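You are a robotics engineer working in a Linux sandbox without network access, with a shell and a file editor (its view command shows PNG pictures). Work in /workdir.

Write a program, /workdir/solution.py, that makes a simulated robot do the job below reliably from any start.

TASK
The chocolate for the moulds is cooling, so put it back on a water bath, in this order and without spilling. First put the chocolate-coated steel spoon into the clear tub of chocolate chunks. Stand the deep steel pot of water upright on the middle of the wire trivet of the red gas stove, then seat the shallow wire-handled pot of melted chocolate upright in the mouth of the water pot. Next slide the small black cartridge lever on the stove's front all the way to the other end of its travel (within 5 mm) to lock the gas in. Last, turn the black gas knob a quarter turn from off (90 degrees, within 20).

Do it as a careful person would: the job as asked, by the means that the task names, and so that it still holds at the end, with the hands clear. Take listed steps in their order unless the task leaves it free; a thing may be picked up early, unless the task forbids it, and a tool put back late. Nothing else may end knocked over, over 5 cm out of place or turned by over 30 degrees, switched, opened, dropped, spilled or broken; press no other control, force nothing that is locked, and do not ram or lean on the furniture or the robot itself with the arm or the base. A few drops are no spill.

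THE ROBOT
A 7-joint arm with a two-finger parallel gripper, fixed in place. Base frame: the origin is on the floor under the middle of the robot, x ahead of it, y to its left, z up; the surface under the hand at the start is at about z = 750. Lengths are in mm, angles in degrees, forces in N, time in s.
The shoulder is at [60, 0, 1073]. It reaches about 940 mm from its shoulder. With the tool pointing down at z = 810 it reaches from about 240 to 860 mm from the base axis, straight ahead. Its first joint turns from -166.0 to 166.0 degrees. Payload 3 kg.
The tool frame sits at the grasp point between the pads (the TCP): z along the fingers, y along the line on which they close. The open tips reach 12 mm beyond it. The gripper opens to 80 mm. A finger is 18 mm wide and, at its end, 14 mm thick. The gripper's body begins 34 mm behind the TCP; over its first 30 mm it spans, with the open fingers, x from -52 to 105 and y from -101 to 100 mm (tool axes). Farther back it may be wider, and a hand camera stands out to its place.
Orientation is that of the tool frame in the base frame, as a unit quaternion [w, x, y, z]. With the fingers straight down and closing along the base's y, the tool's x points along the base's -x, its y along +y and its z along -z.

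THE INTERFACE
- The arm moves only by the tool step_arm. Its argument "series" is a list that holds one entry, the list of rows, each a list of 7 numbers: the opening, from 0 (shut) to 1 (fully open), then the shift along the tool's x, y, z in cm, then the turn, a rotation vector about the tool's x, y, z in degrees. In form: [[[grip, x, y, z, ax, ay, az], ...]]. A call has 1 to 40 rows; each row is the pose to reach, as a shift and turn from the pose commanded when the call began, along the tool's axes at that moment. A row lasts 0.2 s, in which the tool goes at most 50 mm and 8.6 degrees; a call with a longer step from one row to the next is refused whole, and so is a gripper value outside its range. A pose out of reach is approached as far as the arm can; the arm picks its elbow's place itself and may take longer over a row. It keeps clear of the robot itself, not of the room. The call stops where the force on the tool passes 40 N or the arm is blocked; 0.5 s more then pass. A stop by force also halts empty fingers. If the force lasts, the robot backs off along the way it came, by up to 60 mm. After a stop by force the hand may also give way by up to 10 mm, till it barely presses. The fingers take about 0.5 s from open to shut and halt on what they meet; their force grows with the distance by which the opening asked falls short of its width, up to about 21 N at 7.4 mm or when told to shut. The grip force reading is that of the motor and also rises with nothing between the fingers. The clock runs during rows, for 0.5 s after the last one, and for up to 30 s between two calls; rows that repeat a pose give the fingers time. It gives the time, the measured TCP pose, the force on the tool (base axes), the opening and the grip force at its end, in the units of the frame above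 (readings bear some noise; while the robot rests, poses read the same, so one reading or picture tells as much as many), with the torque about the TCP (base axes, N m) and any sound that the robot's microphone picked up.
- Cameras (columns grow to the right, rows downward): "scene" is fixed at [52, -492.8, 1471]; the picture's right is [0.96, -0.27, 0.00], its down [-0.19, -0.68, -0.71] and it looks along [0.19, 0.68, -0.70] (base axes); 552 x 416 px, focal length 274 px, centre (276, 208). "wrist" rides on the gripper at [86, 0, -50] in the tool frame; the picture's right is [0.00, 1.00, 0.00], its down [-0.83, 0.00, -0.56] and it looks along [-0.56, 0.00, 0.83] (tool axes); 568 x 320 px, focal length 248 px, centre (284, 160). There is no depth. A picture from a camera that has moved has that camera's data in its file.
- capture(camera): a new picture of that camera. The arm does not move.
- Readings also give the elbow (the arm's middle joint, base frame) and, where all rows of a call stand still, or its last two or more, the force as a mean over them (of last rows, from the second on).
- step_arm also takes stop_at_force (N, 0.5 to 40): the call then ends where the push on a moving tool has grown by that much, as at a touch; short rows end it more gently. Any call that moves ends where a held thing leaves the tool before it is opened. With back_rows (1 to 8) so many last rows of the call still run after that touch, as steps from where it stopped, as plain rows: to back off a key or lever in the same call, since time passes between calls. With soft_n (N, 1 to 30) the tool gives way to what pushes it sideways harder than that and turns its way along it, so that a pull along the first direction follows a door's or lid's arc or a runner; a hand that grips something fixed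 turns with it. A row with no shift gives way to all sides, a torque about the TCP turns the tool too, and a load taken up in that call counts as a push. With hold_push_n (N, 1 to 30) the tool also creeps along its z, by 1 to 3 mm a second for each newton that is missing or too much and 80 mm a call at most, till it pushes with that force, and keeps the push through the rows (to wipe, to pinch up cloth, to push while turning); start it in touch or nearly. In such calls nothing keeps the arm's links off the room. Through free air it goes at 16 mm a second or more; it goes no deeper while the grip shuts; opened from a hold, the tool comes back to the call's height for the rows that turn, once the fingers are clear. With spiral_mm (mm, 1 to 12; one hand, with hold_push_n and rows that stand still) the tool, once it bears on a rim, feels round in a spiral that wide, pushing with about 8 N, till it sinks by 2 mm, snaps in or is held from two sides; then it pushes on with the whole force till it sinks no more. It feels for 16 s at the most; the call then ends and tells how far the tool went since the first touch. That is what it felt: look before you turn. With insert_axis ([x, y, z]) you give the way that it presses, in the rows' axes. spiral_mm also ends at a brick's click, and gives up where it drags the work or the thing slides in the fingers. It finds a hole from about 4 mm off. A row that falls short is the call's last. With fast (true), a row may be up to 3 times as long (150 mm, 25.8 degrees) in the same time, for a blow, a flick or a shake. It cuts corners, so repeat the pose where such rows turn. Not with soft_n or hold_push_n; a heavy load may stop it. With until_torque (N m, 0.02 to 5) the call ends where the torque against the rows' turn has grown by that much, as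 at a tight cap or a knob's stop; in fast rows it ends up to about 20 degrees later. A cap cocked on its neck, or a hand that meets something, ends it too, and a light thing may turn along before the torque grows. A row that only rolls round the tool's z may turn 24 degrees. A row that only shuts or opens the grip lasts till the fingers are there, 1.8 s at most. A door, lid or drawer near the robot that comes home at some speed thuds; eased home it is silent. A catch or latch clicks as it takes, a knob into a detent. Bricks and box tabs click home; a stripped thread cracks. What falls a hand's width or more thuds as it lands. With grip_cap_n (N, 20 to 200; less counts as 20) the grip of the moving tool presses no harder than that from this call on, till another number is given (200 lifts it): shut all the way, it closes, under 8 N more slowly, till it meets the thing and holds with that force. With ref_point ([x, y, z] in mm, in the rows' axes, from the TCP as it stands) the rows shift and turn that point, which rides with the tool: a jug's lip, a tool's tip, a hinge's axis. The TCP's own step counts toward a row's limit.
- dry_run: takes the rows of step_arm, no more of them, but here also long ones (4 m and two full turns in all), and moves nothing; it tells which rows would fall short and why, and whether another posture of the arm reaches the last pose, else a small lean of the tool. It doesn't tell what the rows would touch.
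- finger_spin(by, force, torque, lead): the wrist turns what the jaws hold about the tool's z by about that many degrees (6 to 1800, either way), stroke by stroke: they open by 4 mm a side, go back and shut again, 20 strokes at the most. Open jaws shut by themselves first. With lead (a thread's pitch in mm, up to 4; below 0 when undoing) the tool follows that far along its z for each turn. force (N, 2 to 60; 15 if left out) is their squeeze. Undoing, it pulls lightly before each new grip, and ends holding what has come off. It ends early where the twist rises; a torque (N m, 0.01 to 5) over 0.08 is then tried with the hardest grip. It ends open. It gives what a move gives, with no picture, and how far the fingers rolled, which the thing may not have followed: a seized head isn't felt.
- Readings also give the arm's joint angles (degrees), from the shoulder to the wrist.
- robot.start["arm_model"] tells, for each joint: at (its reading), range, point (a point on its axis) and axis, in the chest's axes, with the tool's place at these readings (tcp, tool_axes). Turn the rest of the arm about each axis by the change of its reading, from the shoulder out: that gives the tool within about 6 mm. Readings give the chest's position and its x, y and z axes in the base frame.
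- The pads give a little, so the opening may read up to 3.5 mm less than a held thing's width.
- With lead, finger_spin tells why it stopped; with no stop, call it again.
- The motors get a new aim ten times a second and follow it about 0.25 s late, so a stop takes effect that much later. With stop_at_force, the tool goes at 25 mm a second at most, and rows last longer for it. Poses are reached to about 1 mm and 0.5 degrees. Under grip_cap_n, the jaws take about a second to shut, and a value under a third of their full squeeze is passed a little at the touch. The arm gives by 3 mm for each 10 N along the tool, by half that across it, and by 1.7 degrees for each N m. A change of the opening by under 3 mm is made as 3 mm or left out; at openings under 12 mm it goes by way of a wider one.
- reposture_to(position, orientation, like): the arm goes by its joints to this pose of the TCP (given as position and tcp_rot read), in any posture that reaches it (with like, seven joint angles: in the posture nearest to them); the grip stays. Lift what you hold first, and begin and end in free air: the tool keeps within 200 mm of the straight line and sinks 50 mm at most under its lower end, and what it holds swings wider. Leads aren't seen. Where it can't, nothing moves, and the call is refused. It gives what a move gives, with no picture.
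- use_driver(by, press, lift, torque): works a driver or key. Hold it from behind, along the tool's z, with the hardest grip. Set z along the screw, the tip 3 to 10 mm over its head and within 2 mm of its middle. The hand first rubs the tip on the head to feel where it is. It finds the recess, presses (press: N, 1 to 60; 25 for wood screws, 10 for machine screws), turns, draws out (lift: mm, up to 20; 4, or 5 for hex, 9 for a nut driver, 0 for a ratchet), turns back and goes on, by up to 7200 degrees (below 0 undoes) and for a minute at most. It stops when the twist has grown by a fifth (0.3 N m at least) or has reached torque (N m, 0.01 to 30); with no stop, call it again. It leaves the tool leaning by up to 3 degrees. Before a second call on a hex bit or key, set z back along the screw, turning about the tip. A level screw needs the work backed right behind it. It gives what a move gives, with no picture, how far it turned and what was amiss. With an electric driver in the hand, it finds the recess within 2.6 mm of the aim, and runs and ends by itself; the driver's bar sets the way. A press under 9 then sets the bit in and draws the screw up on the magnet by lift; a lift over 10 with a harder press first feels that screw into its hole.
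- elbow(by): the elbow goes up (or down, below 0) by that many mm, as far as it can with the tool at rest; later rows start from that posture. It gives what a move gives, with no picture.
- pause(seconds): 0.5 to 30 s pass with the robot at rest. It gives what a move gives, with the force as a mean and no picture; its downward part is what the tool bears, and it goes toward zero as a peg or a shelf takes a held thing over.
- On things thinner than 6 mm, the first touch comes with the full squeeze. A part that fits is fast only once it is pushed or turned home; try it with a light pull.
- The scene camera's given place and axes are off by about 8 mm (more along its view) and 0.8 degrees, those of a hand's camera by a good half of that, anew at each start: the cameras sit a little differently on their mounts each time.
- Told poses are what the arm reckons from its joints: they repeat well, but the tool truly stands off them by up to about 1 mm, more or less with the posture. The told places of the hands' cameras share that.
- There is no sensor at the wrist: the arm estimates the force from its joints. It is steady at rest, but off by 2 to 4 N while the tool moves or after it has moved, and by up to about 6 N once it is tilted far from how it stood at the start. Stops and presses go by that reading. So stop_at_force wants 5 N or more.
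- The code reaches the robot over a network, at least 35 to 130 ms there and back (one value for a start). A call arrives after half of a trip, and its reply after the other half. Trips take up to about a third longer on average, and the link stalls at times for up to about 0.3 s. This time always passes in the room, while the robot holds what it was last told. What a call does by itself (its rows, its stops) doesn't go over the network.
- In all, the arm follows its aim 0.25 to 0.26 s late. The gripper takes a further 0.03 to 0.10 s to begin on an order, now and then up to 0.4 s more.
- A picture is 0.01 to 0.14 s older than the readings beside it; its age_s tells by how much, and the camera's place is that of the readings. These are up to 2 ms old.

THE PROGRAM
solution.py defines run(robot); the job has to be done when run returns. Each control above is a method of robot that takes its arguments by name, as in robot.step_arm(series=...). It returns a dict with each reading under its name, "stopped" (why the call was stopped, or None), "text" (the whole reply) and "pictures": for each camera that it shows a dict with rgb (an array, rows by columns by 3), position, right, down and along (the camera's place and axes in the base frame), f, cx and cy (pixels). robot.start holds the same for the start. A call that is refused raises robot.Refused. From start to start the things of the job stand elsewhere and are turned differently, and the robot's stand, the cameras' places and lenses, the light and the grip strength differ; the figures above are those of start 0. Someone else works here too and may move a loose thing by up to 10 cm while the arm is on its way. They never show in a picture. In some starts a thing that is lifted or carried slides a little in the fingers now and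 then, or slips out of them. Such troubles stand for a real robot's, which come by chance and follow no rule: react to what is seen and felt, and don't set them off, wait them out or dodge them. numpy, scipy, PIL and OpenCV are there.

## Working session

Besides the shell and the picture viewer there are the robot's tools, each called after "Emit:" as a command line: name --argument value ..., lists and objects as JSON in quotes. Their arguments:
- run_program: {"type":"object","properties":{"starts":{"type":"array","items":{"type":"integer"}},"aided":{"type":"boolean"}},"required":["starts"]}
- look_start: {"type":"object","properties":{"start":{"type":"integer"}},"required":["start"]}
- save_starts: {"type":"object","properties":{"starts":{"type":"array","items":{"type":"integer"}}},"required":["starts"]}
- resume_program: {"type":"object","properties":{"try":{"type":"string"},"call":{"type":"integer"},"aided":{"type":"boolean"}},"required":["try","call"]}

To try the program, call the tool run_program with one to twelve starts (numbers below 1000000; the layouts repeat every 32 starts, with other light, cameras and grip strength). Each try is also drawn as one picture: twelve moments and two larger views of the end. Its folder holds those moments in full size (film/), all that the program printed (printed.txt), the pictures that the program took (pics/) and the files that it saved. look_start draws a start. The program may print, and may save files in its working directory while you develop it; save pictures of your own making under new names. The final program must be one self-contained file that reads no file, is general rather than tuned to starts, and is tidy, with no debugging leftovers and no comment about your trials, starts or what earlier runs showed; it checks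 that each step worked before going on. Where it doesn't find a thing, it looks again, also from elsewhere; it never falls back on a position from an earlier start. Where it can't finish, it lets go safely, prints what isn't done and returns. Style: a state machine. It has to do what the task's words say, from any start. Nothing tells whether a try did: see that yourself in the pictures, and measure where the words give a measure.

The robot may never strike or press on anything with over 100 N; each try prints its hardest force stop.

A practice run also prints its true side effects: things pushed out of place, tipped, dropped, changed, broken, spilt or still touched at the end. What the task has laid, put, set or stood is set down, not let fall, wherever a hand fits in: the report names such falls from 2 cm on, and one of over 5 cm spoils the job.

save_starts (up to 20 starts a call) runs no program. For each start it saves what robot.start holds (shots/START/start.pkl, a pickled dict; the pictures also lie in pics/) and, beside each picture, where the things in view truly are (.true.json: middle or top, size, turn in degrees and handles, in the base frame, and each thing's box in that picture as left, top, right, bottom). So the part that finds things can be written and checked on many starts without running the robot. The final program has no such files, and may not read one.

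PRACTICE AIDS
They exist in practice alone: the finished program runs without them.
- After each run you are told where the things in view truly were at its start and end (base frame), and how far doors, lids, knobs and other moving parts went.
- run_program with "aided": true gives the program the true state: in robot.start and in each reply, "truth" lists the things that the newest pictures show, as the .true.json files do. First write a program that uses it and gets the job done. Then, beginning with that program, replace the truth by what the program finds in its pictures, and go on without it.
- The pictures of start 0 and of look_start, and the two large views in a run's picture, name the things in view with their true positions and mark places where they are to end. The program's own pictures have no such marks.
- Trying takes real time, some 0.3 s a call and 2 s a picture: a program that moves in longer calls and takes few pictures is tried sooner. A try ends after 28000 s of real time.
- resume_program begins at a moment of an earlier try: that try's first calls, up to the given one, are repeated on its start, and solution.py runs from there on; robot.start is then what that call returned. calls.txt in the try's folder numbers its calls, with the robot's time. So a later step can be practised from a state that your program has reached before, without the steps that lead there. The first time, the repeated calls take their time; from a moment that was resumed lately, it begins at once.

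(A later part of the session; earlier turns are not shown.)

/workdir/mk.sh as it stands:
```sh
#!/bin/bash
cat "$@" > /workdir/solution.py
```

```bash
cd /workdir && cat src/a_head.py src/b_vision.py
```

```text
"""Put the melted chocolate back on its water bath.

A state machine lays the spoon in the tub, stands the water pot on the trivet,
seats the melting pot in it, locks the cartridge and turns the gas knob.  Things
are found by matching their outlines in wrist pictures that are flattened onto
the plane of each outline.  Lengths are in mm, angles in degrees, forces in N.
"""
from collections import Counter, namedtuple
from contextlib import suppress

import cv2
import numpy as np
from scipy.optimize import minimize
from scipy.spatial.transform import Rotation

X, Y, Z = np.eye(3)
TABLE = 750.0
SHOULDER = np.array([60.0, 0.0, 1073.0])
CAMERA = np.array([86.0, 0.0, -50.0])  # the wrist camera, in the tool frame
CAMERA_AXES = np.array([[0, 1, 0], [-0.8269, 0, -0.5625], [-0.5625, 0, 0.8269]])


# ---------------------------------------------------------------- geometry

def way(angle):
    """The level unit vector at this angle from the base's x."""
    return np.array([np.cos(np.radians(angle)), np.sin(np.radians(angle)), 0.0])


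def wrap(angle):
    return (angle + 180) % 360 - 180


def at(point, z):
    return np.array([point[0], point[1], z], float)


def apart(a, b):
    """The level distance between two points."""
    return np.hypot(a[0] - b[0], a[1] - b[1])


def bearing(point):
    return np.degrees(np.arctan2(point[1] - SHOULDER[1], point[0] - SHOULDER[0]))


def turn(axis, angle):
    return Rotation.from_rotvec(axis * np.radians(angle)).as_matrix()


def tool(heading, lean=0.0, toward=None):
    """Fingers down with the camera looking along heading, then tipped by lean."""
    toward = heading if toward is None else toward
    return turn(way(toward - 90), lean) @ turn(Z, heading) @ np.diag([-1.0, 1.0, -1.0])


# ------------------------------------------------- maps of a flattened picture

def edges(rgb):
    """Edge normals with doubled angles; their length is near 1 on any clear edge."""
    field = (slopes(rgb, 0.8) ** 2).mean(2)
    return field / (cv2.dilate(abs(field), np.ones((3, 3))) + 0.025 ** 2)


def faint_edges(rgb, floor=0.025):
    """Like edges, but averaged over a few cells, so that only steady directions count."""
    squares = slopes(rgb, 0.7) ** 2
    real, imag, power = (cv2.GaussianBlur(part.mean(2), (0, 0), 0.8)
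                         for part in (squares.real, squares.imag, abs(squares)))
    return (real + 1j * imag) / (cv2.dilate(power, np.ones((3, 3))) + floor ** 2)


def bold_edges(rgb):
    return faint_edges(rgb, 0.08)


def slopes(rgb, blur):
    tone = cv2.GaussianBlur(np.log(rgb + 25), (0, 0), blur)
    return np.gradient(tone, axis=1) + 1j * np.gradient(tone, axis=0)


def brightness(rgb, blur):
    return cv2.GaussianBlur(np.log(np.float32(rgb).mean(2) + 20), (0, 0), blur)


def slim(rgb):
    """Near 1 on narrow things that differ from what lies round them."""
    tone = np.clip(100 * np.log(rgb / 25 + 1), 0, 255).astype(np.uint8)
    change = ((tone.astype(np.float32) - cv2.medianBlur(tone, 15)) ** 2).sum(2)
    return change / (change + 45 ** 2)


def brown(rgb):
    r, g, b = cv2.split(cv2.blur(rgb, (3, 3)))
    return (r < 145) & (r > 1.06 * g) & (r < 1.5 * g) & (g > 1.06 * b) & (r < 2.1 * b + 10)


def grey(rgb):
    r, _, b = cv2.split(cv2.blur(rgb, (3, 3)))
    return (r < b + 8) & (b < 1.4 * r + 8)


def red(rgb):
    r, g, b = cv2.split(cv2.blur(rgb, (3, 3)))
    return (r > 1.8 * g) & (r > 1.5 * b) & (b > 0.85 * g)


# ------------------------------------------------------------------ shapes
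# Points in a thing's own plane are complex numbers.

Cue = namedtuple("Cue", "field points weights order")
Found = namedtuple("Found", "place yaw score")


class Shape:
    """The cues of a thing, the verdict that joins their scores, and the score that is enough."""

    def __init__(self, name, height, enough, yaws, cues, verdict=None, cell=1.0):
        self.name, self.height, self.enough, self.yaws = name, height, enough, yaws
        self.cues, self.verdict, self.cell = cues, verdict or outlined, cell


def path(*corners):
    """Points about 1 mm apart on the line through the corners."""
    corners = np.array(corners, complex)
    along = np.r_[0, np.cumsum(abs(np.diff(corners)))]
    return np.interp(np.linspace(0, along[-1], int(along[-1]) + 2), along, corners)


def ring(radius, half=180):
    """A circle, or its arc within half degrees of the x axis."""
    return radius * np.exp(1j * np.radians(np.linspace(-half, half, int(radius * half / 28.6))))


def rounded_box(half, radius):
    arc = np.exp(0.5j * np.pi * np.linspace(0, 1, 12))
    quarter = half - radius * (1 + 1j) + radius * arc
    side = np.r_[quarter, -quarter[::-1].conj()]
    return path(*side, *-side, side[0])


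def mirrored(*lines):
    return [*lines, *(line.conj() for line in lines)]


def wires(*lines):
    """Both edges of 3.4 mm wires along these lines."""
    return [line + side * np.gradient(line) / abs(np.gradient(line))
            for line in lines for side in (1.7j, -1.7j)]


def outline(*lines, field=edges, slant=0.0):
    """A cue: edges run along these lines.  With slant, oblique stretches weigh more."""
    tangents = np.concatenate([np.gradient(line) for line in lines])
    normals = -(tangents / abs(tangents)) ** 2
    return Cue(field, np.concatenate(lines), normals - slant * normals.conj(), 2)


def patch(field, *lines):
    """A cue: the map is set under these lines."""
    return Cue(field, np.concatenate(lines), 1, 0)


def outlined(border, colour=1):
    return border * np.minimum(2 * colour, 1)


def tablike(left, right, end, steel):
    return np.sqrt(np.maximum(left, 0) * np.maximum(right, 0)) * (1 + end) * (1 + 2 * steel) / 6


def spoonlike(handle, bowl, narrow, narrow_beside, coated, brown_beside):
    """A slim handle and an oval bowl of chocolate, and not the border of a mould."""
    form = np.cbrt(np.prod(np.maximum([handle, bowl, narrow - narrow_beside], 0), axis=0))
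    return form * np.minimum(1.3 * coated, 1) * (1 - 0.6 * brown_beside)


ANY_YAW = range(-180, 180, 4)
BOWL = path(-26.5, -25 + 6j, -21 + 11.5j, -14 + 16j, -4 + 18.5j, 6 + 17.5j, 16 + 13.5j, 24 + 7j, 28)
SPOON = Shape("spoon", TABLE + 16, 0.22, range(-180, 180, 3), [
    outline(*mirrored(path(-80 + 4.5j, -72 + 5j, -45 + 4j, -15 + 2.3j, 5 + 1.6j, 31 + 2j)),
            field=bold_edges),
    outline(*mirrored(60 + BOWL), field=faint_edges, slant=0.67),
    patch(slim, *mirrored(path(-82 + 2j, -72 + 4j, -45 + 3j, -15 + 1.5j, 5 + 1j, 31 + 1j))),
    patch(slim, *mirrored(path(-82 + 13j, 25 + 9j), path(-92, -104))),
    patch(brown, *mirrored(60 + 0.7 * BOWL)),
    patch(brown, *mirrored(path(-80 + 14j, 10 + 10j)))], spoonlike, cell=2.0)
TUB = Shape("tub", TABLE + 87, 0.3, range(0, 180, 4), [
    outline(rounded_box(94.5 + 69j, 27), rounded_box(89.5 + 63j, 22)),
    patch(brown, ring(25))])
WATER_POT = Shape("water pot", TABLE + 94, 0.4, [0], [
    outline(ring(64.3), ring(56.5)), patch(grey, ring(40))])
STRAP = Shape("water pot's handle", TABLE + 85, 0.0, ANY_YAW, [
    outline(path(70 + 7j, 84 + 7j)), outline(path(70 - 7j, 84 - 7j)),
    outline(path(86 + 5j, 86 - 5j)), patch(grey, path(72, 82))], tablike)
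MELTING_POT = Shape("melting pot", TABLE + 56, 0.26, ANY_YAW, [
    outline(ring(64.5), ring(52.5),
            *wires(*mirrored(path(66 + 16j, 122 + 12.5j, 160 + 13j), path(-66 + 14j, -90 + 14j)))),
    patch(brown, ring(40))])
HELD_RIM = Shape("melting pot's rim", TABLE + 56, 0.4, ANY_YAW, [
    outline(ring(53.5, 110), ring(55, 110), field=faint_edges)])
TRIVET = Shape("trivet", TABLE + 113, 0.28, [0], [
    outline(*wires(ring(20), ring(56), ring(104.5)))])
STOVE = Shape("stove", TABLE + 84, 0.28, range(-60, 61, 3), [  # x points to its back
    outline(path(-127 + 156j, -127 - 156j, 127 - 156j, 127 + 156j, -127 + 156j),
            path(-127 - 89j, 127 - 89j), path(-108 + 115j, -108 - 72j), -79 - 125j + ring(9)),
    patch(red, path(-100 - 105j, 110 - 105j), path(-110 + 142j, 110 + 142j))])
PANEL = Shape("control panel", TABLE + 48, 0.35, [0], [  # from the front, about the knob's axis
    outline(path(-51 - 34j, -39.5 + 33j), path(-30 + 38j, 68 + 38j), path(74 + 30j, 74 - 34j),
            path(-50 - 34j, 72 - 34j), path(53.3 + 22j, 53.3 - 19j), path(58.3 + 22j, 58.3 - 19j))],
    cell=0.5)


# ------------------------------------------------------------------ vision

def project(picture, points):
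    """Pixel indices of points that are given in the camera's own axes."""
    depth = np.maximum(points[..., 2:], 1.0)
    pixels = points[..., :2] / depth * picture["f"] + [picture["cx"], picture["cy"]] - 0.5
    return pixels.astype(np.float32)


def sample(image, pixels):
    return cv2.remap(image, np.atleast_2d(pixels[..., 0]), np.atleast_2d(pixels[..., 1]),
                     cv2.INTER_LINEAR)


class Mount:
    """The wrist camera's true place and colour cast, told by its view of the open fingers."""

    PAD_EDGES = (  # from, to, and the way to the brighter side
        ((9, 48.6, 8), (9, 48.7, -5), (0, 1, 0)), ((8, 47.6, -6), (-8, 48.1, -5.4), (0, 1, 0)),
        ((9, 47.5, 9.1), (9, 41.5, 9.1), (0, 0, 1)), ((-9, 47, -5.4), (-9, 41.5, -5.4), (-1, 0, 0)))

    def __init__(self, pictures):
        self.picture = pictures[0]
        mean = np.mean([picture["rgb"] for picture in pictures], 0).astype(np.float32)
        soft, sharp, fits = brightness(mean, 2), brightness(mean, 1), []
        for depth in range(-21, 22, 2):
            shifts = np.mgrid[-14:15, -14:15, depth:depth + 1].reshape(3, -1, 1).transpose(1, 2, 0)
            rough = shifts[self.contrast(soft, shifts).argmax(), 0]
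            simplex = rough + np.r_[[[0, 0, 0]], np.eye(3)]
            fits.append(minimize(lambda shift: -self.contrast(sharp, shift)[0], rough,
                                 method="Nelder-Mead", options={"initial_simplex": simplex}))
        fit = min(fits, key=lambda fit: fit.fun)
        self.shift, self.quality = fit.x, -fit.fun
        plates = np.array([(9, y, z) for y in (-51, 51) for z in range(-4, 8)])
        white = sample(mean, self.pixels(plates, self.shift))[0].mean(0)
        self.gain = np.float32(white.mean() / white * [0.93, 1.02, 1.05] * 90 / mean[:220].mean())

    def pixels(self, points, shift):
        return project(self.picture, (points - CAMERA) @ CAMERA_AXES.T - shift)

    def contrast(self, image, shift, gap=80, sides=(1, -1)):
        """How clearly the edges of the pads on these sides show."""
        edge = np.concatenate([np.linspace(a, b, 12) for a, b, _ in self.PAD_EDGES])
        outward = np.repeat([0.5 * np.array(side) for _, _, side in self.PAD_EDGES], 12, 0)
        edge += (gap / 2 - 40) * Y
        light, dark = (np.concatenate([line * [1, side, 1] for side in sides])
                       for line in (edge + outward, edge - outward))
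        step = sample(image, self.pixels(light, shift)) - sample(image, self.pixels(dark, shift))
        return np.tanh(step).mean(-1)

    def shows_finger(self, picture, gap, side):
        return self.contrast(brightness(picture["rgb"], 1), self.shift, gap, [side])[0] > 0.08

    def free(self, gap):
        """A mask of the pixels that the fingers leave free."""
        mask = np.ones(self.picture["rgb"].shape[:2], np.float32)
        for side in (1, -1):
            for block in (((-1, 11), (15, 11), (-1, -7), (15, -7)),
                          ((6, -5), (17, -5), (16, -36), (30, -36))):
                corners = [(x, side * (gap / 2 + y), z) for x in (-11, 11) for y, z in block]
                outline = self.pixels(np.array(corners), self.shift).astype(np.int32)
                cv2.fillConvexPoly(mask, cv2.convexHull(outline), 0)
        return mask


class View:
    """A wrist picture, corrected for the camera's mount."""

    def __init__(self, picture, gap, mount):
        self.picture = picture
        self.axes = np.array([picture["right"], picture["down"], picture["along"]])
        self.eye = picture["position"] + mount.shift @ self.axes
        self.rgb = picture["rgb"] * mount.gain
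        self.free = mount.free(gap)

    def colours(self, points):
        """The colours seen at points of the room, and which of the points are in sight."""
        pixels = project(self.picture, (points - self.eye) @ self.axes.T)
        return sample(self.rgb, pixels), sample(self.free, pixels) > 0.99


def correlate(field, points, weights, margin):
    """The mean of field times weights at the points, for every shift within the margin."""
    stencil = np.zeros((2 * margin + 1,) * 2, np.complex64)
    cells = tuple(np.round(part).astype(int) + margin for part in (points.imag, points.real))
    np.add.at(stencil, cells, weights / len(points))
    parts = (np.real, np.imag) if np.iscomplexobj(field) else (np.real,)
    return sum(cv2.matchTemplate(np.float32(part(field)), np.float32(part(stencil)), cv2.TM_CCORR)
               for part in parts)


def match(views, shape, origin, reach, yaws, cell, plane=(X, Y)):
    """The best pose of the shape within reach of the origin, on a grid with this cell."""
    margin = int(max(abs(cue.points).max() for cue in shape.cues) / cell) + 2
    span = int(reach / cell) + margin
    steps = np.arange(-span, span + 1) * cell
    grid = origin + steps[None, :, None] * plane[0] + steps[:, None, None] * plane[1]
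    maps, count = {cue.field: 0 for cue in shape.cues}, 0
    for view in views:
        rgb, seen = view.colours(grid)
        seen = cv2.erode(seen.astype(np.uint8), np.ones((5, 5)))
        maps, count = {field: maps[field] + seen * field(rgb) for field in maps}, count + seen
    maps = {field: maps[field] / np.maximum(count, 1) for field in maps}
    best = Found(origin, 0.0, 0.0)
    for yaw in yaws:
        spin = np.exp(1j * np.radians(yaw))
        score = shape.verdict(*(
            correlate(maps[field], points * spin / cell, weights * spin ** order, margin)
            for field, points, weights, order in shape.cues))
        row, column = np.unravel_index(score.argmax(), score.shape)
        if score[row, column] > best.score:
            best = Found(grid[row + margin, column + margin], float(yaw), score[row, column])
    return best


def refine(views, shape, guess, reach):
    """The best pose on the shape's own grid that is turned much as the guess."""
    yaws = guess.yaw + (np.arange(-4, 4.1, 0.5) if len(shape.yaws) > 1 else np.zeros(1))
    return match(views, shape, guess.place, reach, yaws, shape.cell)


def find(views, shape, near, reach):
    """Search roughly, then finely, at the height of near.  None if nothing fits."""
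    found = refine(views, shape, match(views, shape, near, reach, shape.yaws, 2.0), 8)
    return found if found.score >= shape.enough else None


def change(before, after, points):
    """The share of these points that look otherwise in a second view from the same pose."""
    (old, old_seen), (new, new_seen) = before.colours(points), after.colours(points)
    seen = old_seen & new_seen
    ratio = cv2.GaussianBlur(np.log((new + 25) / (old + 25)).mean(2), (0, 0), 1.5)[seen]
    return np.mean(abs(ratio - np.median(ratio)) > 0.2) if seen.any() else 0.0


class Panel(namedtuple("Panel", "view axis back right")):
    """A view of the stove's controls, with the place of the knob's axis and the stove's axes."""

    def point(self, right, up, out=0.0):
        origin = self.axis - out * self.back
        return origin + np.multiply.outer(right, self.right) + np.multiply.outer(up, Z)

    def locked(self):
        """The lever is down if its red slot shows at the top and is hidden at the bottom."""
        slot_ends = np.array([np.arange(15, 22), np.arange(-18, -11)])
        rgb = self.view.colours(self.point(56, slot_ends))[0]
        top, bottom = ((rgb[..., 0] - rgb[..., 1]) / (rgb.sum(2) + 10)).mean(1)
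        return top > 0.3 > bottom

    def knob_angle(self):
        """How far the white mark on the knob's ridge is turned from OFF."""
        angles = np.arange(-90, 270, 3)
        marks = -np.exp(-1j * np.radians(angles))[:, None] * path(11, 17)
        rgb = self.view.colours(self.point(marks.real, marks.imag, 24.5))[0]
        return angles[rgb.min(2).mean(1).argmax()]
```

```bash
cd /workdir && cat src/c_arm.py
```

```text
# --------------------------------------------------------------------- arm

WRIST = 207.0  # from the TCP back to the wrist's centre
REACH = 695.0  # the longest stretch that leaves the elbow well bent
CLEAR = TABLE + 265  # a TCP height at which the empty hand passes over everything


class Setback(Exception):
    """A step has not worked."""


def stretch(position, rotation):
    """How far upper arm and forearm have to span for this pose."""
    span = position - WRIST * rotation[:, 2] - SHOULDER
    along = span @ rotation[:, 2]
    return np.hypot(along, np.linalg.norm(span - along * rotation[:, 2]) - 88)


def tucked(position, rotation):
    """The position, drawn toward the robot until it is within reach."""
    return position - max(stretch(position, rotation) - REACH, 0) * 1.1 * way(bearing(position))


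def viewpoint(target, distance, heading, lean):
    """A pose that points the camera at the target, more obliquely if that is far away."""
    for lean in range(lean, 31, 2):
        rotation = tool(heading, lean)
        position = target - rotation @ (CAMERA + distance * CAMERA_AXES[2])
        if stretch(position, rotation) < REACH:
            break
    return tucked(position, rotation), rotation


def split(position, rotation):
    """An orientation as a tilt and a heading that suits the range of the last joint."""
    axis = np.cross(-Z, rotation[:, 2])
    sine = np.linalg.norm(axis)
    tilt = axis * np.arctan2(sine, -rotation[2, 2]) / max(sine, 1e-9)
    ahead = -Rotation.from_rotvec(-tilt).apply(rotation[:, 0])
    middle = bearing(position - WRIST * rotation[:, 2]) + 45
    return tilt, middle + wrap(np.degrees(np.arctan2(ahead[1], ahead[0])) - middle)


class Arm:
    """Smooth moves and guarded moves to poses of the base frame."""

    def __init__(self, robot):
        self.robot = robot
        self.read(robot.start)
        self.opening = self.gap

    def read(self, reply):
        w, *xyz = reply["tcp_rot"]
        self.position = np.array(reply["position"], float)
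        self.rotation = Rotation.from_quat([*xyz, w]).as_matrix()
        self.gap = reply["finger_gap"]

    def send(self, poses, **guard):
        """Run one row to each pose.  True if the guard ended them."""
        rows = [[float(value) for value in (
            min(self.opening / 80, 1), *(position - self.position) @ self.rotation / 10,
            *np.degrees(Rotation.from_matrix(self.rotation.T @ rotation).as_rotvec()))]
            for position, rotation in poses]
        try:
            reply = self.robot.step_arm(series=[rows], **guard)
        except self.robot.Refused as refusal:
            raise Setback(f"a move was refused: {refusal}") from refusal
        self.read(reply)
        if reply["stopped"] and not guard:
            raise Setback(f"a move was stopped: {reply['stopped']}")
        return bool(reply["stopped"])

    def move(self, position, rotation=None, pace=45):
        """Glide to a pose in rows of at most pace mm."""
        rotation = self.rotation if rotation is None else rotation
        for allowed in (3, 8):
            self.glide(position, rotation, pace)
            twist = np.degrees(Rotation.from_matrix(self.rotation.T @ rotation).magnitude())
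            if max(np.linalg.norm(self.position - position), twist) < allowed:
                return
        raise Setback("a pose is out of reach")

    def glide(self, position, rotation, pace):
        start, (tilt, heading) = self.position, split(self.position, self.rotation)
        last_tilt, last_heading = split(position, rotation)
        angle = 1.1 * np.hypot(last_heading - heading, np.degrees(np.linalg.norm(last_tilt - tilt)))
        length = np.linalg.norm(position - start)
        count = np.pi / 2 * max(length / pace, angle / min(pace / 5, 7.5), 1)
        calls = int(max(count / 40, angle / 165)) + 1
        ease = (1 - np.cos(np.linspace(0, np.pi, int(count / calls) + 2)[1:])) / 2
        for call in range(calls):
            self.send([(start + share * (position - start),
                        Rotation.from_rotvec(tilt + share * (last_tilt - tilt)).as_matrix()
                        @ tool(heading + share * (last_heading - heading)))
                       for share in (call + ease) / calls])

    def rise(self, level, pace=45):
        if self.position[2] < level - 5:
            self.move(tucked(at(self.position, level), self.rotation), pace=pace)

    def travel(self, position, rotation, level=CLEAR, pace=45):
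        """Move to a pose; any long way is covered no lower than level."""
        if apart(position, self.position) > 150:
            self.rise(level, pace)
            if position[2] < level - 5:
                self.move(tucked(at(position, level), rotation), rotation, pace)
        self.move(position, rotation, pace)

    def unwind(self):
        """Bring the empty hand high over the middle, with the elbow in its usual place."""
        self.rise(TABLE + 320)
        with suppress(self.robot.Refused):
            self.read(self.robot.reposture_to(
                position=[350, 0, TABLE + 400], orientation=[0, 0, 1, 0],
                like=[0, -43, 0, 144, 0, 79, 0]))

    def feel(self, position, force, pace=3):
        """Go straight toward the position, as far as a touch.  True if there was one."""
        count = min(int(np.linalg.norm(position - self.position) / pace) + 1, 40)
        steps = np.linspace(self.position, position, count + 1)[1:]
        return self.send([(step, self.rotation) for step in steps], stop_at_force=force)

    def jaws(self, opening):
        self.opening = opening
        self.send([(self.position, self.rotation)] * 5)

    def picture(self):
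        return self.robot.capture(camera="wrist")["pictures"]["wrist"]
```

```bash
cd /workdir && cat src/d_job.py
```

```text
# ------------------------------------------------------------------ grasps

Grasp = namedtuple("Grasp", "shape position rotation opening widths level")

EMPTY = 0.3  # shut fingers that read less than this hold nothing
ON_TRIVET = TRIVET.height + 96  # the height of the water pot's rim when it stands there
SEATED = ON_TRIVET + 10  # and that of the melting pot's rim in it
WALL = 30  # how far under the rim the water pot is pinched
BULK = {STOVE: (127, 156), TUB: (95, 69), WATER_POT: (65, 65), MELTING_POT: (65, 65)}  # half sizes
PALM = np.array([(x, y, -34) for x in (-31, 0, 31) for y in range(-99, 100, 9)]
                + [(100, y, -46) for y in (-25, 25)])


def room(position, rotation, seen):
    """The least distance from the hand's body to the bulky things."""
    points, distances = position + PALM @ rotation.T, []
    for shape, half in BULK.items():
        local = (points - seen[shape].place) @ turn(Z, seen[shape].yaw)
        distances.append(np.c_[abs(local[:, :2]) - half, local[:, 2]].max(1).min())
    return min(distances)


def spoon_grasp(spoon, seen):
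    """Pinch the handle near its neck, leaning aside no more than the neighbours demand."""
    grasps = []
    for lean in (0, 14, -14, 28, -28):
        rotation = tool(spoon.yaw, lean, spoon.yaw - 90)
        tip = 12 * -rotation[2, 2] + 27 * abs(rotation[2, 1])  # how far the lower finger hangs
        position = at(spoon.place - 20 * way(spoon.yaw) - 3 * rotation[:, 2], TABLE + 1.2 + tip)
        grasps.append(Grasp(SPOON, position, rotation, 26, (EMPTY, 13), TABLE + 195))
    return max(grasps, key=lambda grasp: min(room(grasp.position, grasp.rotation, seen), 10))


def spoon_release(tub):
    """The pose that lays the spoon aslant on the chunks, with the hand clear of the far side."""
    across = bearing(tub.place) + (tub.yaw - bearing(tub.place)) % 180
    heading = across - 28
    position = tub.place - 3 * way(across - 90) - 19 * way(heading) + 11 * Z
    for extra in range(0, 21, 2):
        rotation = turn(way(bearing(position) - 90), extra) @ tool(heading, 28, heading - 90)
        if stretch(position + 20 * Z, rotation) < REACH:
            break
    return position, rotation


def water_pot_grasp(pot):
    """Pinch the wall deep down, a quarter turn from the handle, on the handier side."""
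    side = min((pot.yaw + 90, pot.yaw - 90),
               key=lambda angle: abs(apart(pot.place + 57.5 * way(angle), SHOULDER) - 520))
    heading = min((side + 90, side - 90), key=lambda angle: abs(wrap(angle - bearing(pot.place))))
    return Grasp(WATER_POT, pot.place + 57.5 * way(side) - WALL * Z, tool(heading), 44, (2.5, 9),
                 ON_TRIVET - WALL + 45)


def melting_pot_grasp(pot):
    """Pinch both wires of the handle close to the rim."""
    rotation = tool(pot.yaw, 36, pot.yaw + 180)
    position = pot.place + 81.5 * way(pot.yaw) + 2 * rotation[:, 2]
    return Grasp(MELTING_POT, position, rotation, 62, (30, 41), SEATED + 76)


# --------------------------------------------------------------------- job

class Job:
    """What is known of the room, and the work of each state."""

    def __init__(self, robot):
        self.arm = Arm(robot)
        self.mount = None
        self.seen = {}  # the last known pose of each shape
        self.grasp = None  # how the thing in the hand was taken
        self.rounds = 0
        self.tub_view = None  # the pose and the view of the last look into the tub

    # ---- looking

    def look(self):
        return View(self.arm.picture(), self.arm.gap, self.mount)

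    def go(self, position, rotation):
        """Travel, gently and at the carrying height if something is held."""
        if self.grasp:
            self.arm.travel(position, rotation, self.grasp.level, 22)
            self.check_grip()
        else:
            self.arm.travel(position, rotation)

    def look_round(self, *shapes):
        """Search the whole table from above, each time from other places."""
        swing, pictures = (0, 12, -12)[self.rounds % 3], []
        self.rounds += 1
        if not self.grasp:
            self.arm.opening = 80
        for angle, radius, lean in ((15, 290, -10), (-35, 290, -10),
                                    (-25, 500, -6), (0, 500, -6), (25, 500, -6)):
            heading = angle + swing
            self.go(at(SHOULDER + radius * way(heading), TABLE + 400), tool(heading, lean))
            pictures.append(self.arm.picture())
        if not self.seen:
            self.mount = Mount(pictures)
        views = [View(picture, self.arm.gap, self.mount) for picture in pictures]
        for shape in shapes:
            self.seen[shape] = match(views, shape, at(600 * X, shape.height), 650, shape.yaws, 2.0)

    def inspect(self, shape, near):
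        """Look for a thing near a place from two sides, and in doubt from a third."""
        views = []
        if not self.grasp:
            self.arm.opening = 80
        for swing in (-22, 22, 0):
            pose = viewpoint(near, 250, bearing(near) + swing, -16)
            self.go(*pose)
            views.append(self.look())
            found = find(views, shape, near, 130) if len(views) > 1 else None
            if found and apart(found.place, near) < 15:
                break
        if found and shape is WATER_POT:
            handle = match(views, STRAP, found.place - 9 * Z, 2, STRAP.yaws, 1.0)
            found = found._replace(yaw=handle.yaw)
        if found and shape is TUB:
            self.tub_view = pose, views[-1]
        if found:
            self.seen[shape] = found
        return found

    def locate(self, shape):
        """Find a thing where it was last seen, or else anywhere on the table."""
        if not self.inspect(shape, self.seen[shape].place):
            self.look_round(shape)
            if not self.inspect(shape, self.seen[shape].place):
                raise Setback(f"the {shape.name} is not to be seen")
        return self.seen[shape]

    def approach(self, shape, hover):
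        """Hover over a thing and make sure from there that it has not been moved."""
        for _ in range(3):
            known = self.seen[shape]
            self.go(*hover(known))
            found = refine([self.look()], shape, known, 45)
            if found.score > 0.7 * shape.enough and apart(found.place, known.place) < 17:
                self.seen[shape] = found
                return found
            self.locate(shape)
        raise Setback(f"the {shape.name} is not where it seemed to be")

    # ---- handling

    def check_grip(self):
        if self.arm.gap < EMPTY:
            raise Setback(f"the {self.grasp.shape.name} has slipped out")

    def take(self, grasp):
        arm, name = self.arm, grasp.shape.name
        arm.opening = grasp.opening
        arm.move(grasp.position + 65 * Z, grasp.rotation, 25)
        self.lower(grasp.position, 8, 9, name)
        arm.jaws(0)
        if not grasp.widths[0] < arm.gap < grasp.widths[1]:
            raise Setback(f"the fingers missed the {name}")
        self.grasp = grasp

    def lift(self):
        self.arm.move(self.arm.position + 30 * Z, pace=6)
        self.arm.rise(self.grasp.level, 18)
        self.check_grip()

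    def inner_side(self):
        """Which finger is inside the water pot, as a sign along the tool's y."""
        inward = self.seen[WATER_POT].place - self.grasp.position
        return np.sign(inward @ self.grasp.rotation[:, 1])

    def lift_water_pot(self):
        """Lift it under watch: if its wall no longer hides the inner finger, it has slid."""
        arm, grasp = self.arm, self.grasp
        for level in np.arange(grasp.position[2], grasp.level, 10) + 10:
            arm.move(at(grasp.position, level), pace=5)
            self.check_grip()
            if self.mount.shows_finger(arm.picture(), arm.gap, self.inner_side()):
                raise Setback("the water pot is sliding out of the fingers")

    def lower(self, position, force, slack, name):
        """Feel down to the position; a touch more than slack above it is a setback."""
        for _ in range(2):
            touched = self.arm.feel(position, force)
            if self.grasp:
                self.check_grip()
            if self.arm.position[2] < position[2] + slack:
                return touched
            self.arm.move(self.arm.position + 8 * Z)
        raise Setback(f"something is in the way of the {name}")

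    def set_down(self, position, slack):
        """Lower the pot in the hand until it stands, which it should near this TCP position."""
        name = self.grasp.shape.name
        if not self.lower(position - 10 * Z, 6, slack + 10, name):
            raise Setback(f"there is nothing under the {name}")
        self.let_go()

    def let_go(self):
        self.arm.jaws(14 if self.grasp.shape is SPOON else self.grasp.opening)
        self.grasp = None
        self.arm.rise(self.arm.position[2] + 65, 12)

    def recover(self):
        """After a setback: put back what is held, and bring the hand clear."""
        arm, grasp = self.arm, self.grasp
        if grasp:
            arm.jaws(0)
        if grasp and arm.gap > EMPTY:
            if apart(arm.position, grasp.position) > 5:
                arm.rise(grasp.level, 18)
                self.go(grasp.position + 40 * Z, grasp.rotation)
            arm.feel(grasp.position - 5 * Z, 9)
            self.let_go()
        else:
            if grasp:
                below = at(arm.position, grasp.shape.height)
                self.seen[grasp.shape] = self.seen[grasp.shape]._replace(place=below)
            self.grasp = None
            arm.jaws(min(arm.gap + 20, 80))
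            arm.move(tucked(arm.position - 40 * arm.rotation[:, 2], arm.rotation), pace=12)
        arm.unwind()

    # ---- states

    def survey(self):
        self.seen = {}
        self.arm.unwind()
        self.look_round(STOVE, TRIVET, TUB, SPOON, MELTING_POT, WATER_POT)
        if self.mount.quality < 0.15:
            raise Setback("the camera could not be set by the fingers")
        self.locate(STOVE)
        self.locate(TUB)

    def take_spoon(self):
        self.locate(SPOON)
        spoon = self.approach(SPOON, lambda spoon: viewpoint(spoon.place, 205, spoon.yaw, -16))
        grasp = spoon_grasp(spoon, self.seen)
        if room(grasp.position, grasp.rotation, self.seen) < -5:
            raise Setback("there is no room for the hand at the spoon")
        self.take(grasp)
        self.lift()

    def lay_spoon(self):
        def hover(tub):
            position, rotation = spoon_release(tub)
            return tucked(position + 100 * Z + 30 * rotation[:, 0], rotation), rotation

        position, rotation = spoon_release(self.approach(TUB, hover))
        self.arm.move(position + 40 * Z, rotation, 20)
        self.lower(position - 6 * Z, 5, 21, SPOON.name)
        self.seen[SPOON] = self.seen[SPOON]._replace(place=at(position, SPOON.height))
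        self.let_go()

    def check_spoon(self):
        """The spoon is in if it left the hand at the tub, whose inside now looks otherwise."""
        (pose, before), tub = self.tub_view, self.seen[TUB]
        self.arm.opening = 80
        self.go(*pose)
        after = self.look()
        self.tub_view = pose, after
        inside = np.mgrid[-80:81, -55:56, -15:-14].reshape(3, 161, 111).T @ turn(Z, tub.yaw).T
        left_there = apart(self.seen[SPOON].place, tub.place) < 130
        if not left_there or change(before, after, tub.place + inside) < 0.04:
            raise Setback("the spoon is not in the tub")

    def take_water_pot(self):
        if self.seen[WATER_POT].place[2] < TRIVET.height:
            self.locate(TRIVET)
        self.locate(WATER_POT)
        pot = self.approach(WATER_POT, lambda pot: viewpoint(pot.place, 170, bearing(pot.place), 0))
        self.take(water_pot_grasp(pot))
        self.lift_water_pot()

    def stand_water_pot(self):
        """Set it down with the hand on its near side; the lean makes up for the grip's give."""
        middle = self.seen[TRIVET].place
        away = bearing(middle)
        position = at(middle - 57.5 * way(away), ON_TRIVET - WALL)
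        self.go(at(position, self.grasp.level), tool(away - 90 * self.inner_side(), 4, away))
        self.set_down(position, WALL + 8)

    def check_water_pot(self):
        middle = at(self.seen[TRIVET].place, ON_TRIVET)
        pot = self.inspect(WATER_POT, middle)
        if not pot or apart(pot.place, middle) > 12:
            raise Setback("the water pot is not on the middle of the trivet")

    def take_melting_pot(self):
        def hover(pot):
            grasp = melting_pot_grasp(pot)
            return grasp.position + 100 * Z, grasp.rotation

        self.locate(MELTING_POT)
        self.take(melting_pot_grasp(self.approach(MELTING_POT, hover)))
        self.lift()

    def seat_melting_pot(self):
        """Seat it with its handle away from the controls, after a look at how it hangs."""
        seat = Found(at(self.seen[WATER_POT].place, SEATED), self.seen[STOVE].yaw + 151, 0)
        usual = melting_pot_grasp(seat)
        self.go(at(usual.position, usual.level), usual.rotation)
        view, expected = self.look(), self.arm.position + seat.place - usual.position
        rim = max((match([view], HELD_RIM, expected - sag * Z, 16, [seat.yaw], 1.0)
                   for sag in range(-8, 21, 2)), key=lambda found: found.score)
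        if rim.score < HELD_RIM.enough:
            raise Setback("the melting pot hangs askew in the fingers")
        position = at(self.arm.position + seat.place - rim.place, usual.position[2])
        self.arm.move(at(position, usual.level), usual.rotation, 10)
        self.set_down(position, 18)

    def spot_melting_pot(self):
        if not self.inspect(MELTING_POT, at(self.seen[WATER_POT].place, SEATED)):
            raise Setback("the melting pot is not on the water pot")

    def check_melting_pot(self):
        if apart(self.seen[MELTING_POT].place, self.seen[WATER_POT].place) > 10:
            raise Setback("the melting pot does not sit in the mouth of the water pot")

    def face_panel(self):
        """Look at the stove's front, and note where the knob's axis meets it."""
        for _ in range(2):
            stove = self.seen[STOVE]
            back, right = way(stove.yaw), way(stove.yaw - 90)
            guess = at(stove.place - 135.5 * back + 79 * right, PANEL.height)
            self.arm.opening = 80
            self.go(guess - 70 * back + 28 * right + 58 * Z, tool(stove.yaw, 35))
            view = self.look()
            found = match([view], PANEL, guess, 12, PANEL.yaws, PANEL.cell, (right, Z))
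            if found.score >= PANEL.enough:
                return Panel(view, at(found.place, PANEL.height), back, right)
            self.arm.rise(CLEAR)
            self.locate(STOVE)
        raise Setback("the control panel is not to be seen")

    def lock_cartridge(self):
        """Press the lever down with the shut fingers."""
        arm, panel = self.arm, self.face_panel()
        if panel.locked():
            return
        arm.jaws(0)
        arm.move(panel.point(56, 52, 20), pace=15)
        arm.feel(panel.point(56, 9, 20), 14, 4)
        arm.feel(panel.point(56, 2, 20), 8, 1)
        arm.move(panel.point(56, 50, 24), pace=15)
        if not self.face_panel().locked():
            raise Setback("the lever is not at the end of its travel")

    def turn_knob(self):
        """Sweep the knob's ridge round with the right finger, then pinch it upright."""
        arm, panel, opening = self.arm, self.face_panel(), 56
        if not panel.locked():
            raise Setback("the lever has not stayed down")
        if abs(panel.knob_angle() - 90) < 10:
            return
        sweep = (13 + 4.5j) * np.exp(-1j * np.radians(np.arange(0, 81, 8))) - opening / 2 + 15j
        stroke = [panel.point(tip.real, tip.imag, 27) for tip in (*(sweep[0] + [10j, 5j]), *sweep)]
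        arm.opening = opening
        arm.move(stroke[0] + 10 * Z, pace=15)
        if arm.send([(point, arm.rotation) for point in stroke], stop_at_force=15):
            raise Setback("the knob does not turn")
        arm.move(panel.point(0, 2, 27), pace=5)
        arm.jaws(0)
        arm.jaws(40)
        arm.move(panel.point(0, 40, 60), pace=15)
        if abs(self.face_panel().knob_angle() - 90) > 12:
            raise Setback("the knob is not at a quarter turn")

    def withdraw(self):
        self.arm.move(self.arm.position - 100 * way(self.seen[STOVE].yaw) + 150 * Z)


# ----------------------------------------------------------- state machine

GOALS = ("the spoon in the tub", "the water pot on the trivet", "the melting pot in the water pot",
         "the cartridge locked", "the gas knob turned", "the hand drawn back")
State = namedtuple("State", "done on_success on_setback")  # done: how many goals are reached
STATES = {
    Job.survey: State(0, Job.take_spoon, Job.survey),
    Job.take_spoon: State(0, Job.lay_spoon, Job.take_spoon),
    Job.lay_spoon: State(0, Job.check_spoon, Job.check_spoon),
    Job.check_spoon: State(0, Job.take_water_pot, Job.take_spoon),
    Job.take_water_pot: State(1, Job.stand_water_pot, Job.take_water_pot),
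    Job.stand_water_pot: State(1, Job.check_water_pot, Job.check_water_pot),
    Job.check_water_pot: State(1, Job.take_melting_pot, Job.take_water_pot),
    Job.take_melting_pot: State(2, Job.seat_melting_pot, Job.take_melting_pot),
    Job.seat_melting_pot: State(2, Job.spot_melting_pot, Job.spot_melting_pot),
    Job.spot_melting_pot: State(2, Job.check_melting_pot, Job.check_water_pot),
    Job.check_melting_pot: State(2, Job.lock_cartridge, Job.take_melting_pot),
    Job.lock_cartridge: State(3, Job.turn_knob, Job.lock_cartridge),
    Job.turn_knob: State(4, Job.withdraw, Job.lock_cartridge),
    Job.withdraw: State(5, None, None),
}
MOST_VISITS = 5


def run(robot):
    job, state, visits = Job(robot), Job.survey, Counter()
    while state and visits[state] < MOST_VISITS:
        visits[state] += 1
        try:
            state(job)
            state = STATES[state].on_success
        except Setback as setback:
            print(f"{state.__name__}: {setback}")
            if not recovered(job):
                break
            state = STATES[state].on_setback
    print(f"Not done: {', '.join(GOALS[STATES[state].done:])}." if state else "Done.")


def recovered(job):
    for _ in range(3):
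        try:
            job.recover()
            return True
        except Setback as setback:
            print(f"recover: {setback}")
    return False
```

```bash
cd /workdir && cat dev/wrap.py; echo ------; cat tools/prof.py; echo ------; cat tools/pics.py; echo -----; cat tools/mould.py; echo -----; cat tools/sum.py; ls runs | tail -30
```

```text
# ======================= development wrapper =======================
import pickle, time, builtins
def _log(*a):
    with open('log.txt','a') as f: builtins.print(' '.join(map(str,a)).replace('.0,',',').replace('.0]',']').replace(', ',','),file=f)
_T={}; _N=[0]; _J=[None]; _ST=['']
_KEY={'spoon':'dessert spoon','tub':'chocolate chunk tub','water pot':'steel water pot','melting pot':'melting pot'}
class _Robot:
    def __init__(s,r): s.r=r; s.start=r.start; s.Refused=r.Refused; s.note(r.start); s.last=r.start
    def note(s,r):
        for t in r.get('truth') or []:
            n=t['name']; o=_T.get(n); g=_J[0] and _J[0].grasp
            if o and n in _KEY.values() and not(g and _KEY[g.shape.name]==n) and np.linalg.norm(np.subtract(t['centre'],o['centre']))>12 and _ST[0][:3] not in('lay','sta','sea'):
                _log('MOVED',n,o['centre'],o['yaw'],'->',t['centre'],t['yaw'])
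            _T[n]=t
    def step_arm(s,series,**kw):
        r=s.r.step_arm(series=series,**kw); s.note(r); s.last=r; g=_J[0].grasp; o=g and _T.get(_KEY[g.shape.name])
        _log('  step',len(series[0]),kw.get('stop_at_force',''),'t',r['clock'],r['position'],'f',r['contact_force'],'gap',r['finger_gap'],'q',[round(x) for x in r['joint angles']],(r['stopped'] or '')[:70],o and (o['centre'],o['yaw'],o['tilt']) or '')
        return r
    def reposture_to(s,**kw):
        r=s.r.reposture_to(**kw); s.note(r); _log('  repo t',r['clock'],r['position'],[round(x) for x in r['joint angles']],r['stopped'] or ''); return r
    def capture(s,camera):
        r=s.r.capture(camera=camera); s.note(r); _N[0]+=1; a=_J[0].arm
        pickle.dump(dict(pic=r['pictures']['wrist'],T=dict(_T),p=a.position,R=a.rotation,gap=a.gap),open(f'v_{_N[0]:02d}_{_ST[0]}.pkl','wb'))
        _log('  pic',_N[0]); return r
_room=room
def _spy(name):
    f=globals()[name]
    def g(*a,**k):
        r=f(*a,**k)
        if name=='match':
            if (a[5]!=2.0 or a[1] is SPOON or a[3]>200) and (a[1] is not HELD_RIM or r.score>.55): _log('    match',a[1].name,len(a[0]),'reach',a[3],r.place.round(1).tolist(),r.yaw,'%.2f'%r.score)
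        else: _log('   ',name,np.round(r,3))
        return r
    globals()[name]=g
for _n in('match','change','room'): _spy(_n)
_sf=Mount.shows_finger
def _sf2(s,picture,gap,side):
    _log('    finger %.2f'%s.contrast(brightness(picture["rgb"], 1), s.shift, gap, [side])[0]); return _sf(s,picture,gap,side)
Mount.shows_finger=_sf2
def _wrap_state(f):
    def g(job):
        _J[0]=job; _ST[0]=f.__name__; _log('==',f.__name__)
        try: return f(job)
        except Setback as e: _log('SETBACK',e); raise
    g.__name__=f.__name__; return g
_W={f:_wrap_state(f) for f in STATES}; _W[None]=None
STATES={_W[f]:State(s.done,_W[s.on_success],_W[s.on_setback]) for f,s in STATES.items()}
Job.survey=_W[Job.survey]
_run=run
def run(robot):
    _run(_Robot(robot))
------
import sys,glob,pickle,os; sys.path[:0]=['.','tools']
import numpy as np, solution as S, pics, cv2
from multiprocessing import Pool
def one(d):
    P=pics.load(d); m=S.Mount(P[1:6]); V=[S.View(p,80,m) for p in P[1:6]]
    w=S.match(V,S.WATER_POT,S.at(600*S.X,844),650,[0],2.0)
    # the two close looks: pictures whose axis passes near the pot at ~250 mm
    C=[]
    for p in P[6:]:
        t=p['position']+250*p['along']
        if np.linalg.norm(t-w.place)<20: C.append(S.View(p,80,m))
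    C=C[:2]
    f=S.refine(C,S.WATER_POT,S.match(C,S.WATER_POT,w.place,130,[0],2.0),8)
    R=np.arange(52,69,.5); sc=[S.match(C,S.Shape('x',0,0,[0],[S.outline(S.ring(r))],lambda a:a),f.place,1,[0],0.5).score for r in R]
    R1=np.arange(52,69,.5); s1=[S.match(C,S.Shape('x',0,0,[0],[S.outline(S.ring(r))],lambda a:a),f.place,1,[0],1.0).score for r in R]
    s1=np.array(s1); i=R<60
    zs=[(S.refine(C,S.WATER_POT,f._replace(place=f.place+dz*S.Z),8).score,dz) for dz in range(-12,13,2)]
    return f"{d[-4:]} z{m.shift[2]:5.1f} survey {w.score:.2f} close {f.score:.2f} inner {R[i][s1[i].argmax()]} {s1[i].max():.2f} outer {R[~i][s1[~i].argmax()]} {s1[~i].max():.2f} best dz {max(zs)[1]} {max(zs)[0]:.2f}"
if __name__=='__main__':
    cv2.setNumThreads(1)
    with Pool(os.cpu_count()) as p: print('\n'.join(p.map(one,sorted(glob.glob('runs/029_*')+glob.glob('runs/030_*')))))
------
import glob,json,cv2,numpy as np
def load(d):
    out=[]
    for j in sorted(glob.glob(d+'/pics/*_wrist.json')):
        p=json.load(open(j)); p={k:(np.array(v) if isinstance(v,list) else v) for k,v in p.items()}
        p['rgb']=cv2.imread(j[:-5]+'.png')[:,:,::-1].copy(); p['name']=j.split('/')[-1][:3]; out.append(p)
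    return out
-----
import sys,glob,re,pickle,os; sys.path[:0]=['.','tools']
import numpy as np, solution as S, pics, cv2
def mounts(d,P):
    f=d+'/mount.pkl'
    if not os.path.exists(f):
        m=S.Mount(P[1:6]); pickle.dump(m.__dict__,open(f,'wb'))
    m=S.Mount.__new__(S.Mount); m.__dict__=pickle.load(open(f,'rb')); return m
rows=[]
for d in sum((sorted(glob.glob('runs/'+a+'_*')) for a in sys.argv[1:]),[]):
    P=pics.load(d); m=mounts(d,P); V=[S.View(p,80,m) for p in P[1:6]]
    t=S.match(V,S.TRIVET,S.at(600*S.X,S.TRIVET.height),650,[0],2.0).place
    mx,my=t[0]-217,t[1]+224
    ims=[]
    g=np.mgrid[-30:30,-60:60].transpose(1,2,0)*2.
    pts=np.dstack([mx-g[...,0],my-g[...,1],np.full(g.shape[:2],756.)])
    for p in P[12:]:
        v=S.View(p,80,m); c,s=v.colours(pts)
        if s.mean()>.25:
            im=np.clip(c,0,255).astype(np.uint8)[:,:,::-1].copy(); cv2.putText(im,d[-4:]+' '+p['name'],(2,10),0,.35,(0,255,255)); ims.append(im)
    ims=ims[:5]; ims+= [np.zeros_like(ims[0])]*(5-len(ims))
    rows.append(np.hstack(ims))
if len(rows)%2: rows.append(rows[0]*0)
cv2.imwrite('tmp/m.png',np.vstack([np.hstack(rows[i:i+2]) for i in range(0,len(rows),2)]))
-----
import sys,glob,re,os
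for d in sorted(glob.glob('/workdir/runs/'+sys.argv[1]+'*')):
    L=open(d+'/log.txt').read().split('\n') if os.path.exists(d+'/log.txt') else []
    fing=[float(l.split()[1]) for l in L if l.startswith('    finger')]
    q=[eval(re.search(r' q (\[.*?\])',l)[1]) for l in L if l.startswith('  step')]
    print(os.path.basename(d),'finger max',max(fing or [0]),'q1',min(x[0] for x in q),max(x[0] for x in q),'q3',min(x[2] for x in q),max(x[2] for x in q),'q4',max(x[3] for x in q),'|',open(d+'/printed.txt').read().strip().replace('\n',' / ')[:400],[l for l in L if 'MOVED' in l][:2])
029_start5111
030_start5212
030_start5313
030_start5414
030_start5515
030_start5616
030_start5717
030_start5818
030_start5919
030_start6020
030_start6121
030_start6222
030_start6323
031_start4000
032_start4404
033_start4000
033_start4101
033_start4404
033_start4606
033_start5010
033_start5111
034_start4000
034_start4101
034_start4404
034_start4606
034_start5010
034_start5111
035_start4000
035_start4101
035_start4404
```

```bash
cd /workdir && cat dev/e9.py; echo ------; cat dev/e10.py; echo ------; cat dev/faults.py
```

```text
def run(robot):
    job=Job(_Robot(robot)); _J[0]=job; _ST[0]='take'; arm=job.arm
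    job.mount=Mount([robot.start['pictures']['wrist']]); job.mount.shift*=0
    arm.unwind()
    tr=np.array(_T['dessert spoon']['centre'])
    sp=lambda:((np.array(_T['dessert spoon']['centre'])-at(tr,0)).tolist(),_T['dessert spoon']['yaw'],_T['dessert spoon']['tilt'])
    var=along,dyaw,off,lean,dz,rows=VARIANTS[round(_T['steel water pot']['yaw'])]
    yaw=91; p=at(tr,766)-2*way(yaw)
    arm.opening=26
    rot=tool(yaw+dyaw,lean,yaw+dyaw-90); tip=12*-rot[2,2]+27*abs(rot[2,1])
    pos=at(p+along*way(yaw)+off*way(yaw-90)-3*rot[:,2],TABLE+1.2+tip+dz)
    arm.travel(pos-65*rot[:,2],rot); t=arm.feel(pos,8); s0=sp()
    arm.opening=0; arm.send([(arm.position,arm.rotation)]*rows,grip_cap_n=20); s1=sp(); gap=arm.gap; gf=arm.robot.last['gripper_force']
    arm.move(pos+30*Z,pace=6); s2=sp(); arm.move(pos+170*Z,pace=18); job.look()
    print(var,t,'gap',gap,gf,arm.gap,s0,s1,s2)
------

def run(robot):
    job=Job(_Robot(robot)); _J[0]=job; _ST[0]='take'; arm=job.arm
    arm.unwind()
    tr=np.array(_T['dessert spoon']['centre']); rng=np.random.default_rng(int(abs(robot.start['position'][0])*10))
    far=Found(np.array([2000.,0,0]),0,0)
    seen={STOVE:Found(at(tr+[182,-126,0],STOVE.height),-1.,1),TUB:far,WATER_POT:far,MELTING_POT:far}
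    sp=lambda:(np.array(_T['dessert spoon']['centre']),_T['dessert spoon']['yaw'],_T['dessert spoon']['tilt'])
    arm.opening=20; arm.travel(at(tr,900),tool(91,24,1)); job.mount=None; arm.picture()
    out=open('trials.txt','w')
    for n in range(N):
        p,yaw,t0=sp(); yaw+=180
        if apart(p,tr)>25 or abs(yaw-91)>25 or t0>40: print('lost',n,sp()); break
        p=at(p,766)-2*way(yaw)
        for _ in range(200):
            along,lean,z,cap=draw(rng); off=rng.uniform(-1.5,1.5)
            rot=tool(yaw,lean,yaw-90); tip=12*-rot[2,2]+24*abs(rot[2,1])
            pos=at(p+along*way(yaw)+off*way(yaw-90),771.5); pos=pos-(z-771.5)/-rot[2,2]*rot[:,2]
            if z-tip>(751 if along<6 else 758) and _room(pos,rot,seen)>1: break
        else: print('no room'); break
        arm.opening=20
        arm.move(pos-25*rot[:,2],rot); t=arm.feel(pos,8)
        arm.opening=0; arm.send([(arm.position,arm.rotation)]*5,grip_cap_n=cap); s1=sp(); gap=arm.gap
        arm.move(pos+30*Z,pace=6); arm.move(pos+60*Z,pace=20);  arm.move(pos+30*Z,pace=20); s2=sp()
        print(round(along,1),lean,round(z,1),cap,round(off,1),t0,round(yaw),int(t),gap,arm.gap,s1[2],s2[2],s2[0][2],file=out,flush=True)
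        dy=91-yaw-(5 if s2[2]>40 else 0); back=at(at(tr,0)-2*way(91)+along*way(91)-(z-771.5)/-rot[2,2]*rot[:,2]+(2 if s2[2]>40 else 0)*X,z)
        rot=turn(Z,dy)@rot
        arm.move(back+12*Z,rot,pace=10); arm.feel(back+(2 if s2[2]>40 else 0)*Z,6); arm.jaws(16); arm.move(arm.position-25*rot[:,2],pace=12)
------

# ======================= staged faults (practice only) =======================
_done=set(); _rng=np.random.default_rng(1)
_lift=Job.lift
def _lift2(job):
    n=job.grasp.shape.name
    if n in FAULTS and n not in _done:
        _done.add(n); a=job.arm
        a.move(a.position+(30+25*(a.position[0]*7%1))*Z,pace=6); a.jaws(a.gap+8); a.jaws(0); _log('FAULT dropped',n,_T[_KEY[n]]['centre'],_T[_KEY[n]]['yaw'],_T[_KEY[n]]['tilt'])
        job.check_grip()
    _lift(job)
Job.lift=_lift2
_appr=Job.approach
def _appr2(job,shape,hover):
    if 'stale' in FAULTS and ('s',shape.name) not in _done:
        _done.add(('s',shape.name)); k=job.seen[shape]; r=np.random.default_rng(int(job.arm.position[0]*10))
        d=r.uniform(15,100)*way(r.uniform(0,360)); _log('FAULT stale',shape.name,d.round())
        job.seen[shape]=k._replace(place=k.place+d,yaw=k.yaw+r.uniform(-20,20))
    return _appr(job,shape,hover)
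Job.approach=_appr2
```

```bash
cd /workdir && ./mk.sh src/*.py && md5sum solution.py tmp/solution_v2.py && ls runs/030_start5717 runs/030_start5717/pics | head -60 && cat runs/030_start5717/printed.txt && sed -n 125,150p runs/030_start5717/calls.txt; cat start0/pics/000_scene.true.json 2>/dev/null | head -c 3000; ls shots | head -50
```

```text
be9182380b2b54c6def1b96ea7007efe  solution.py
be9182380b2b54c6def1b96ea7007efe  tmp/solution_v2.py
runs/030_start5717:
calls.txt
film
film.png
mount.pkl
pics
printed.txt
solution.py

runs/030_start5717/pics:
000_scene.json
000_scene.png
000_wrist.json
000_wrist.png
003_wrist.json
003_wrist.png
006_wrist.json
006_wrist.png
008_wrist.json
008_wrist.png
010_wrist.json
010_wrist.png
013_wrist.json
013_wrist.png
017_wrist.json
017_wrist.png
019_wrist.json
019_wrist.png
024_wrist.json
024_wrist.png
027_wrist.json
027_wrist.png
032_wrist.json
032_wrist.png
034_wrist.json
034_wrist.png
037_wrist.json
037_wrist.png
047_wrist.json
047_wrist.png
055_wrist.json
055_wrist.png
058_wrist.json
058_wrist.png
061_wrist.json
061_wrist.png
065_wrist.json
065_wrist.png
067_wrist.json
067_wrist.png
070_wrist.json
070_wrist.png
076_wrist.json
076_wrist.png
078_wrist.json
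078_wrist.png
080_wrist.json
080_wrist.png
083_wrist.json
083_wrist.png
turn_knob: a move was stopped: stopped in row 1: the force on the tool passed its limit at 40 N (the readings are from after the stop); the commanded pose is now the measured one
Done.
125 234.2 s step_arm
126 236.1 s step_arm
127 238.9 s step_arm
128 241.3 s step_arm
129 243.0 s step_arm
130 244.0 s step_arm
131 245.1 s step_arm
132 245.2 s capture
133 246.3 s step_arm
134 246.4 s capture
135 248.4 s step_arm
136 251.9 s step_arm
137 253.9 s step_arm
138 254.9 s step_arm
139 256.8 s step_arm
140 258.6 s step_arm
141 261.3 s step_arm
142 266.3 s reposture_to
143 269.4 s step_arm
144 271.2 s step_arm
145 271.3 s capture
146 272.4 s step_arm
147 272.5 s capture
148 274.6 s step_arm
0
1
10
106
11
12
13
14
15
16
17
18
19
2
20
2026
2042
2044
2045
21
22
23
24
25
26
27
28
29
3
30
31
4
42
5
6
7
74
8
9
```

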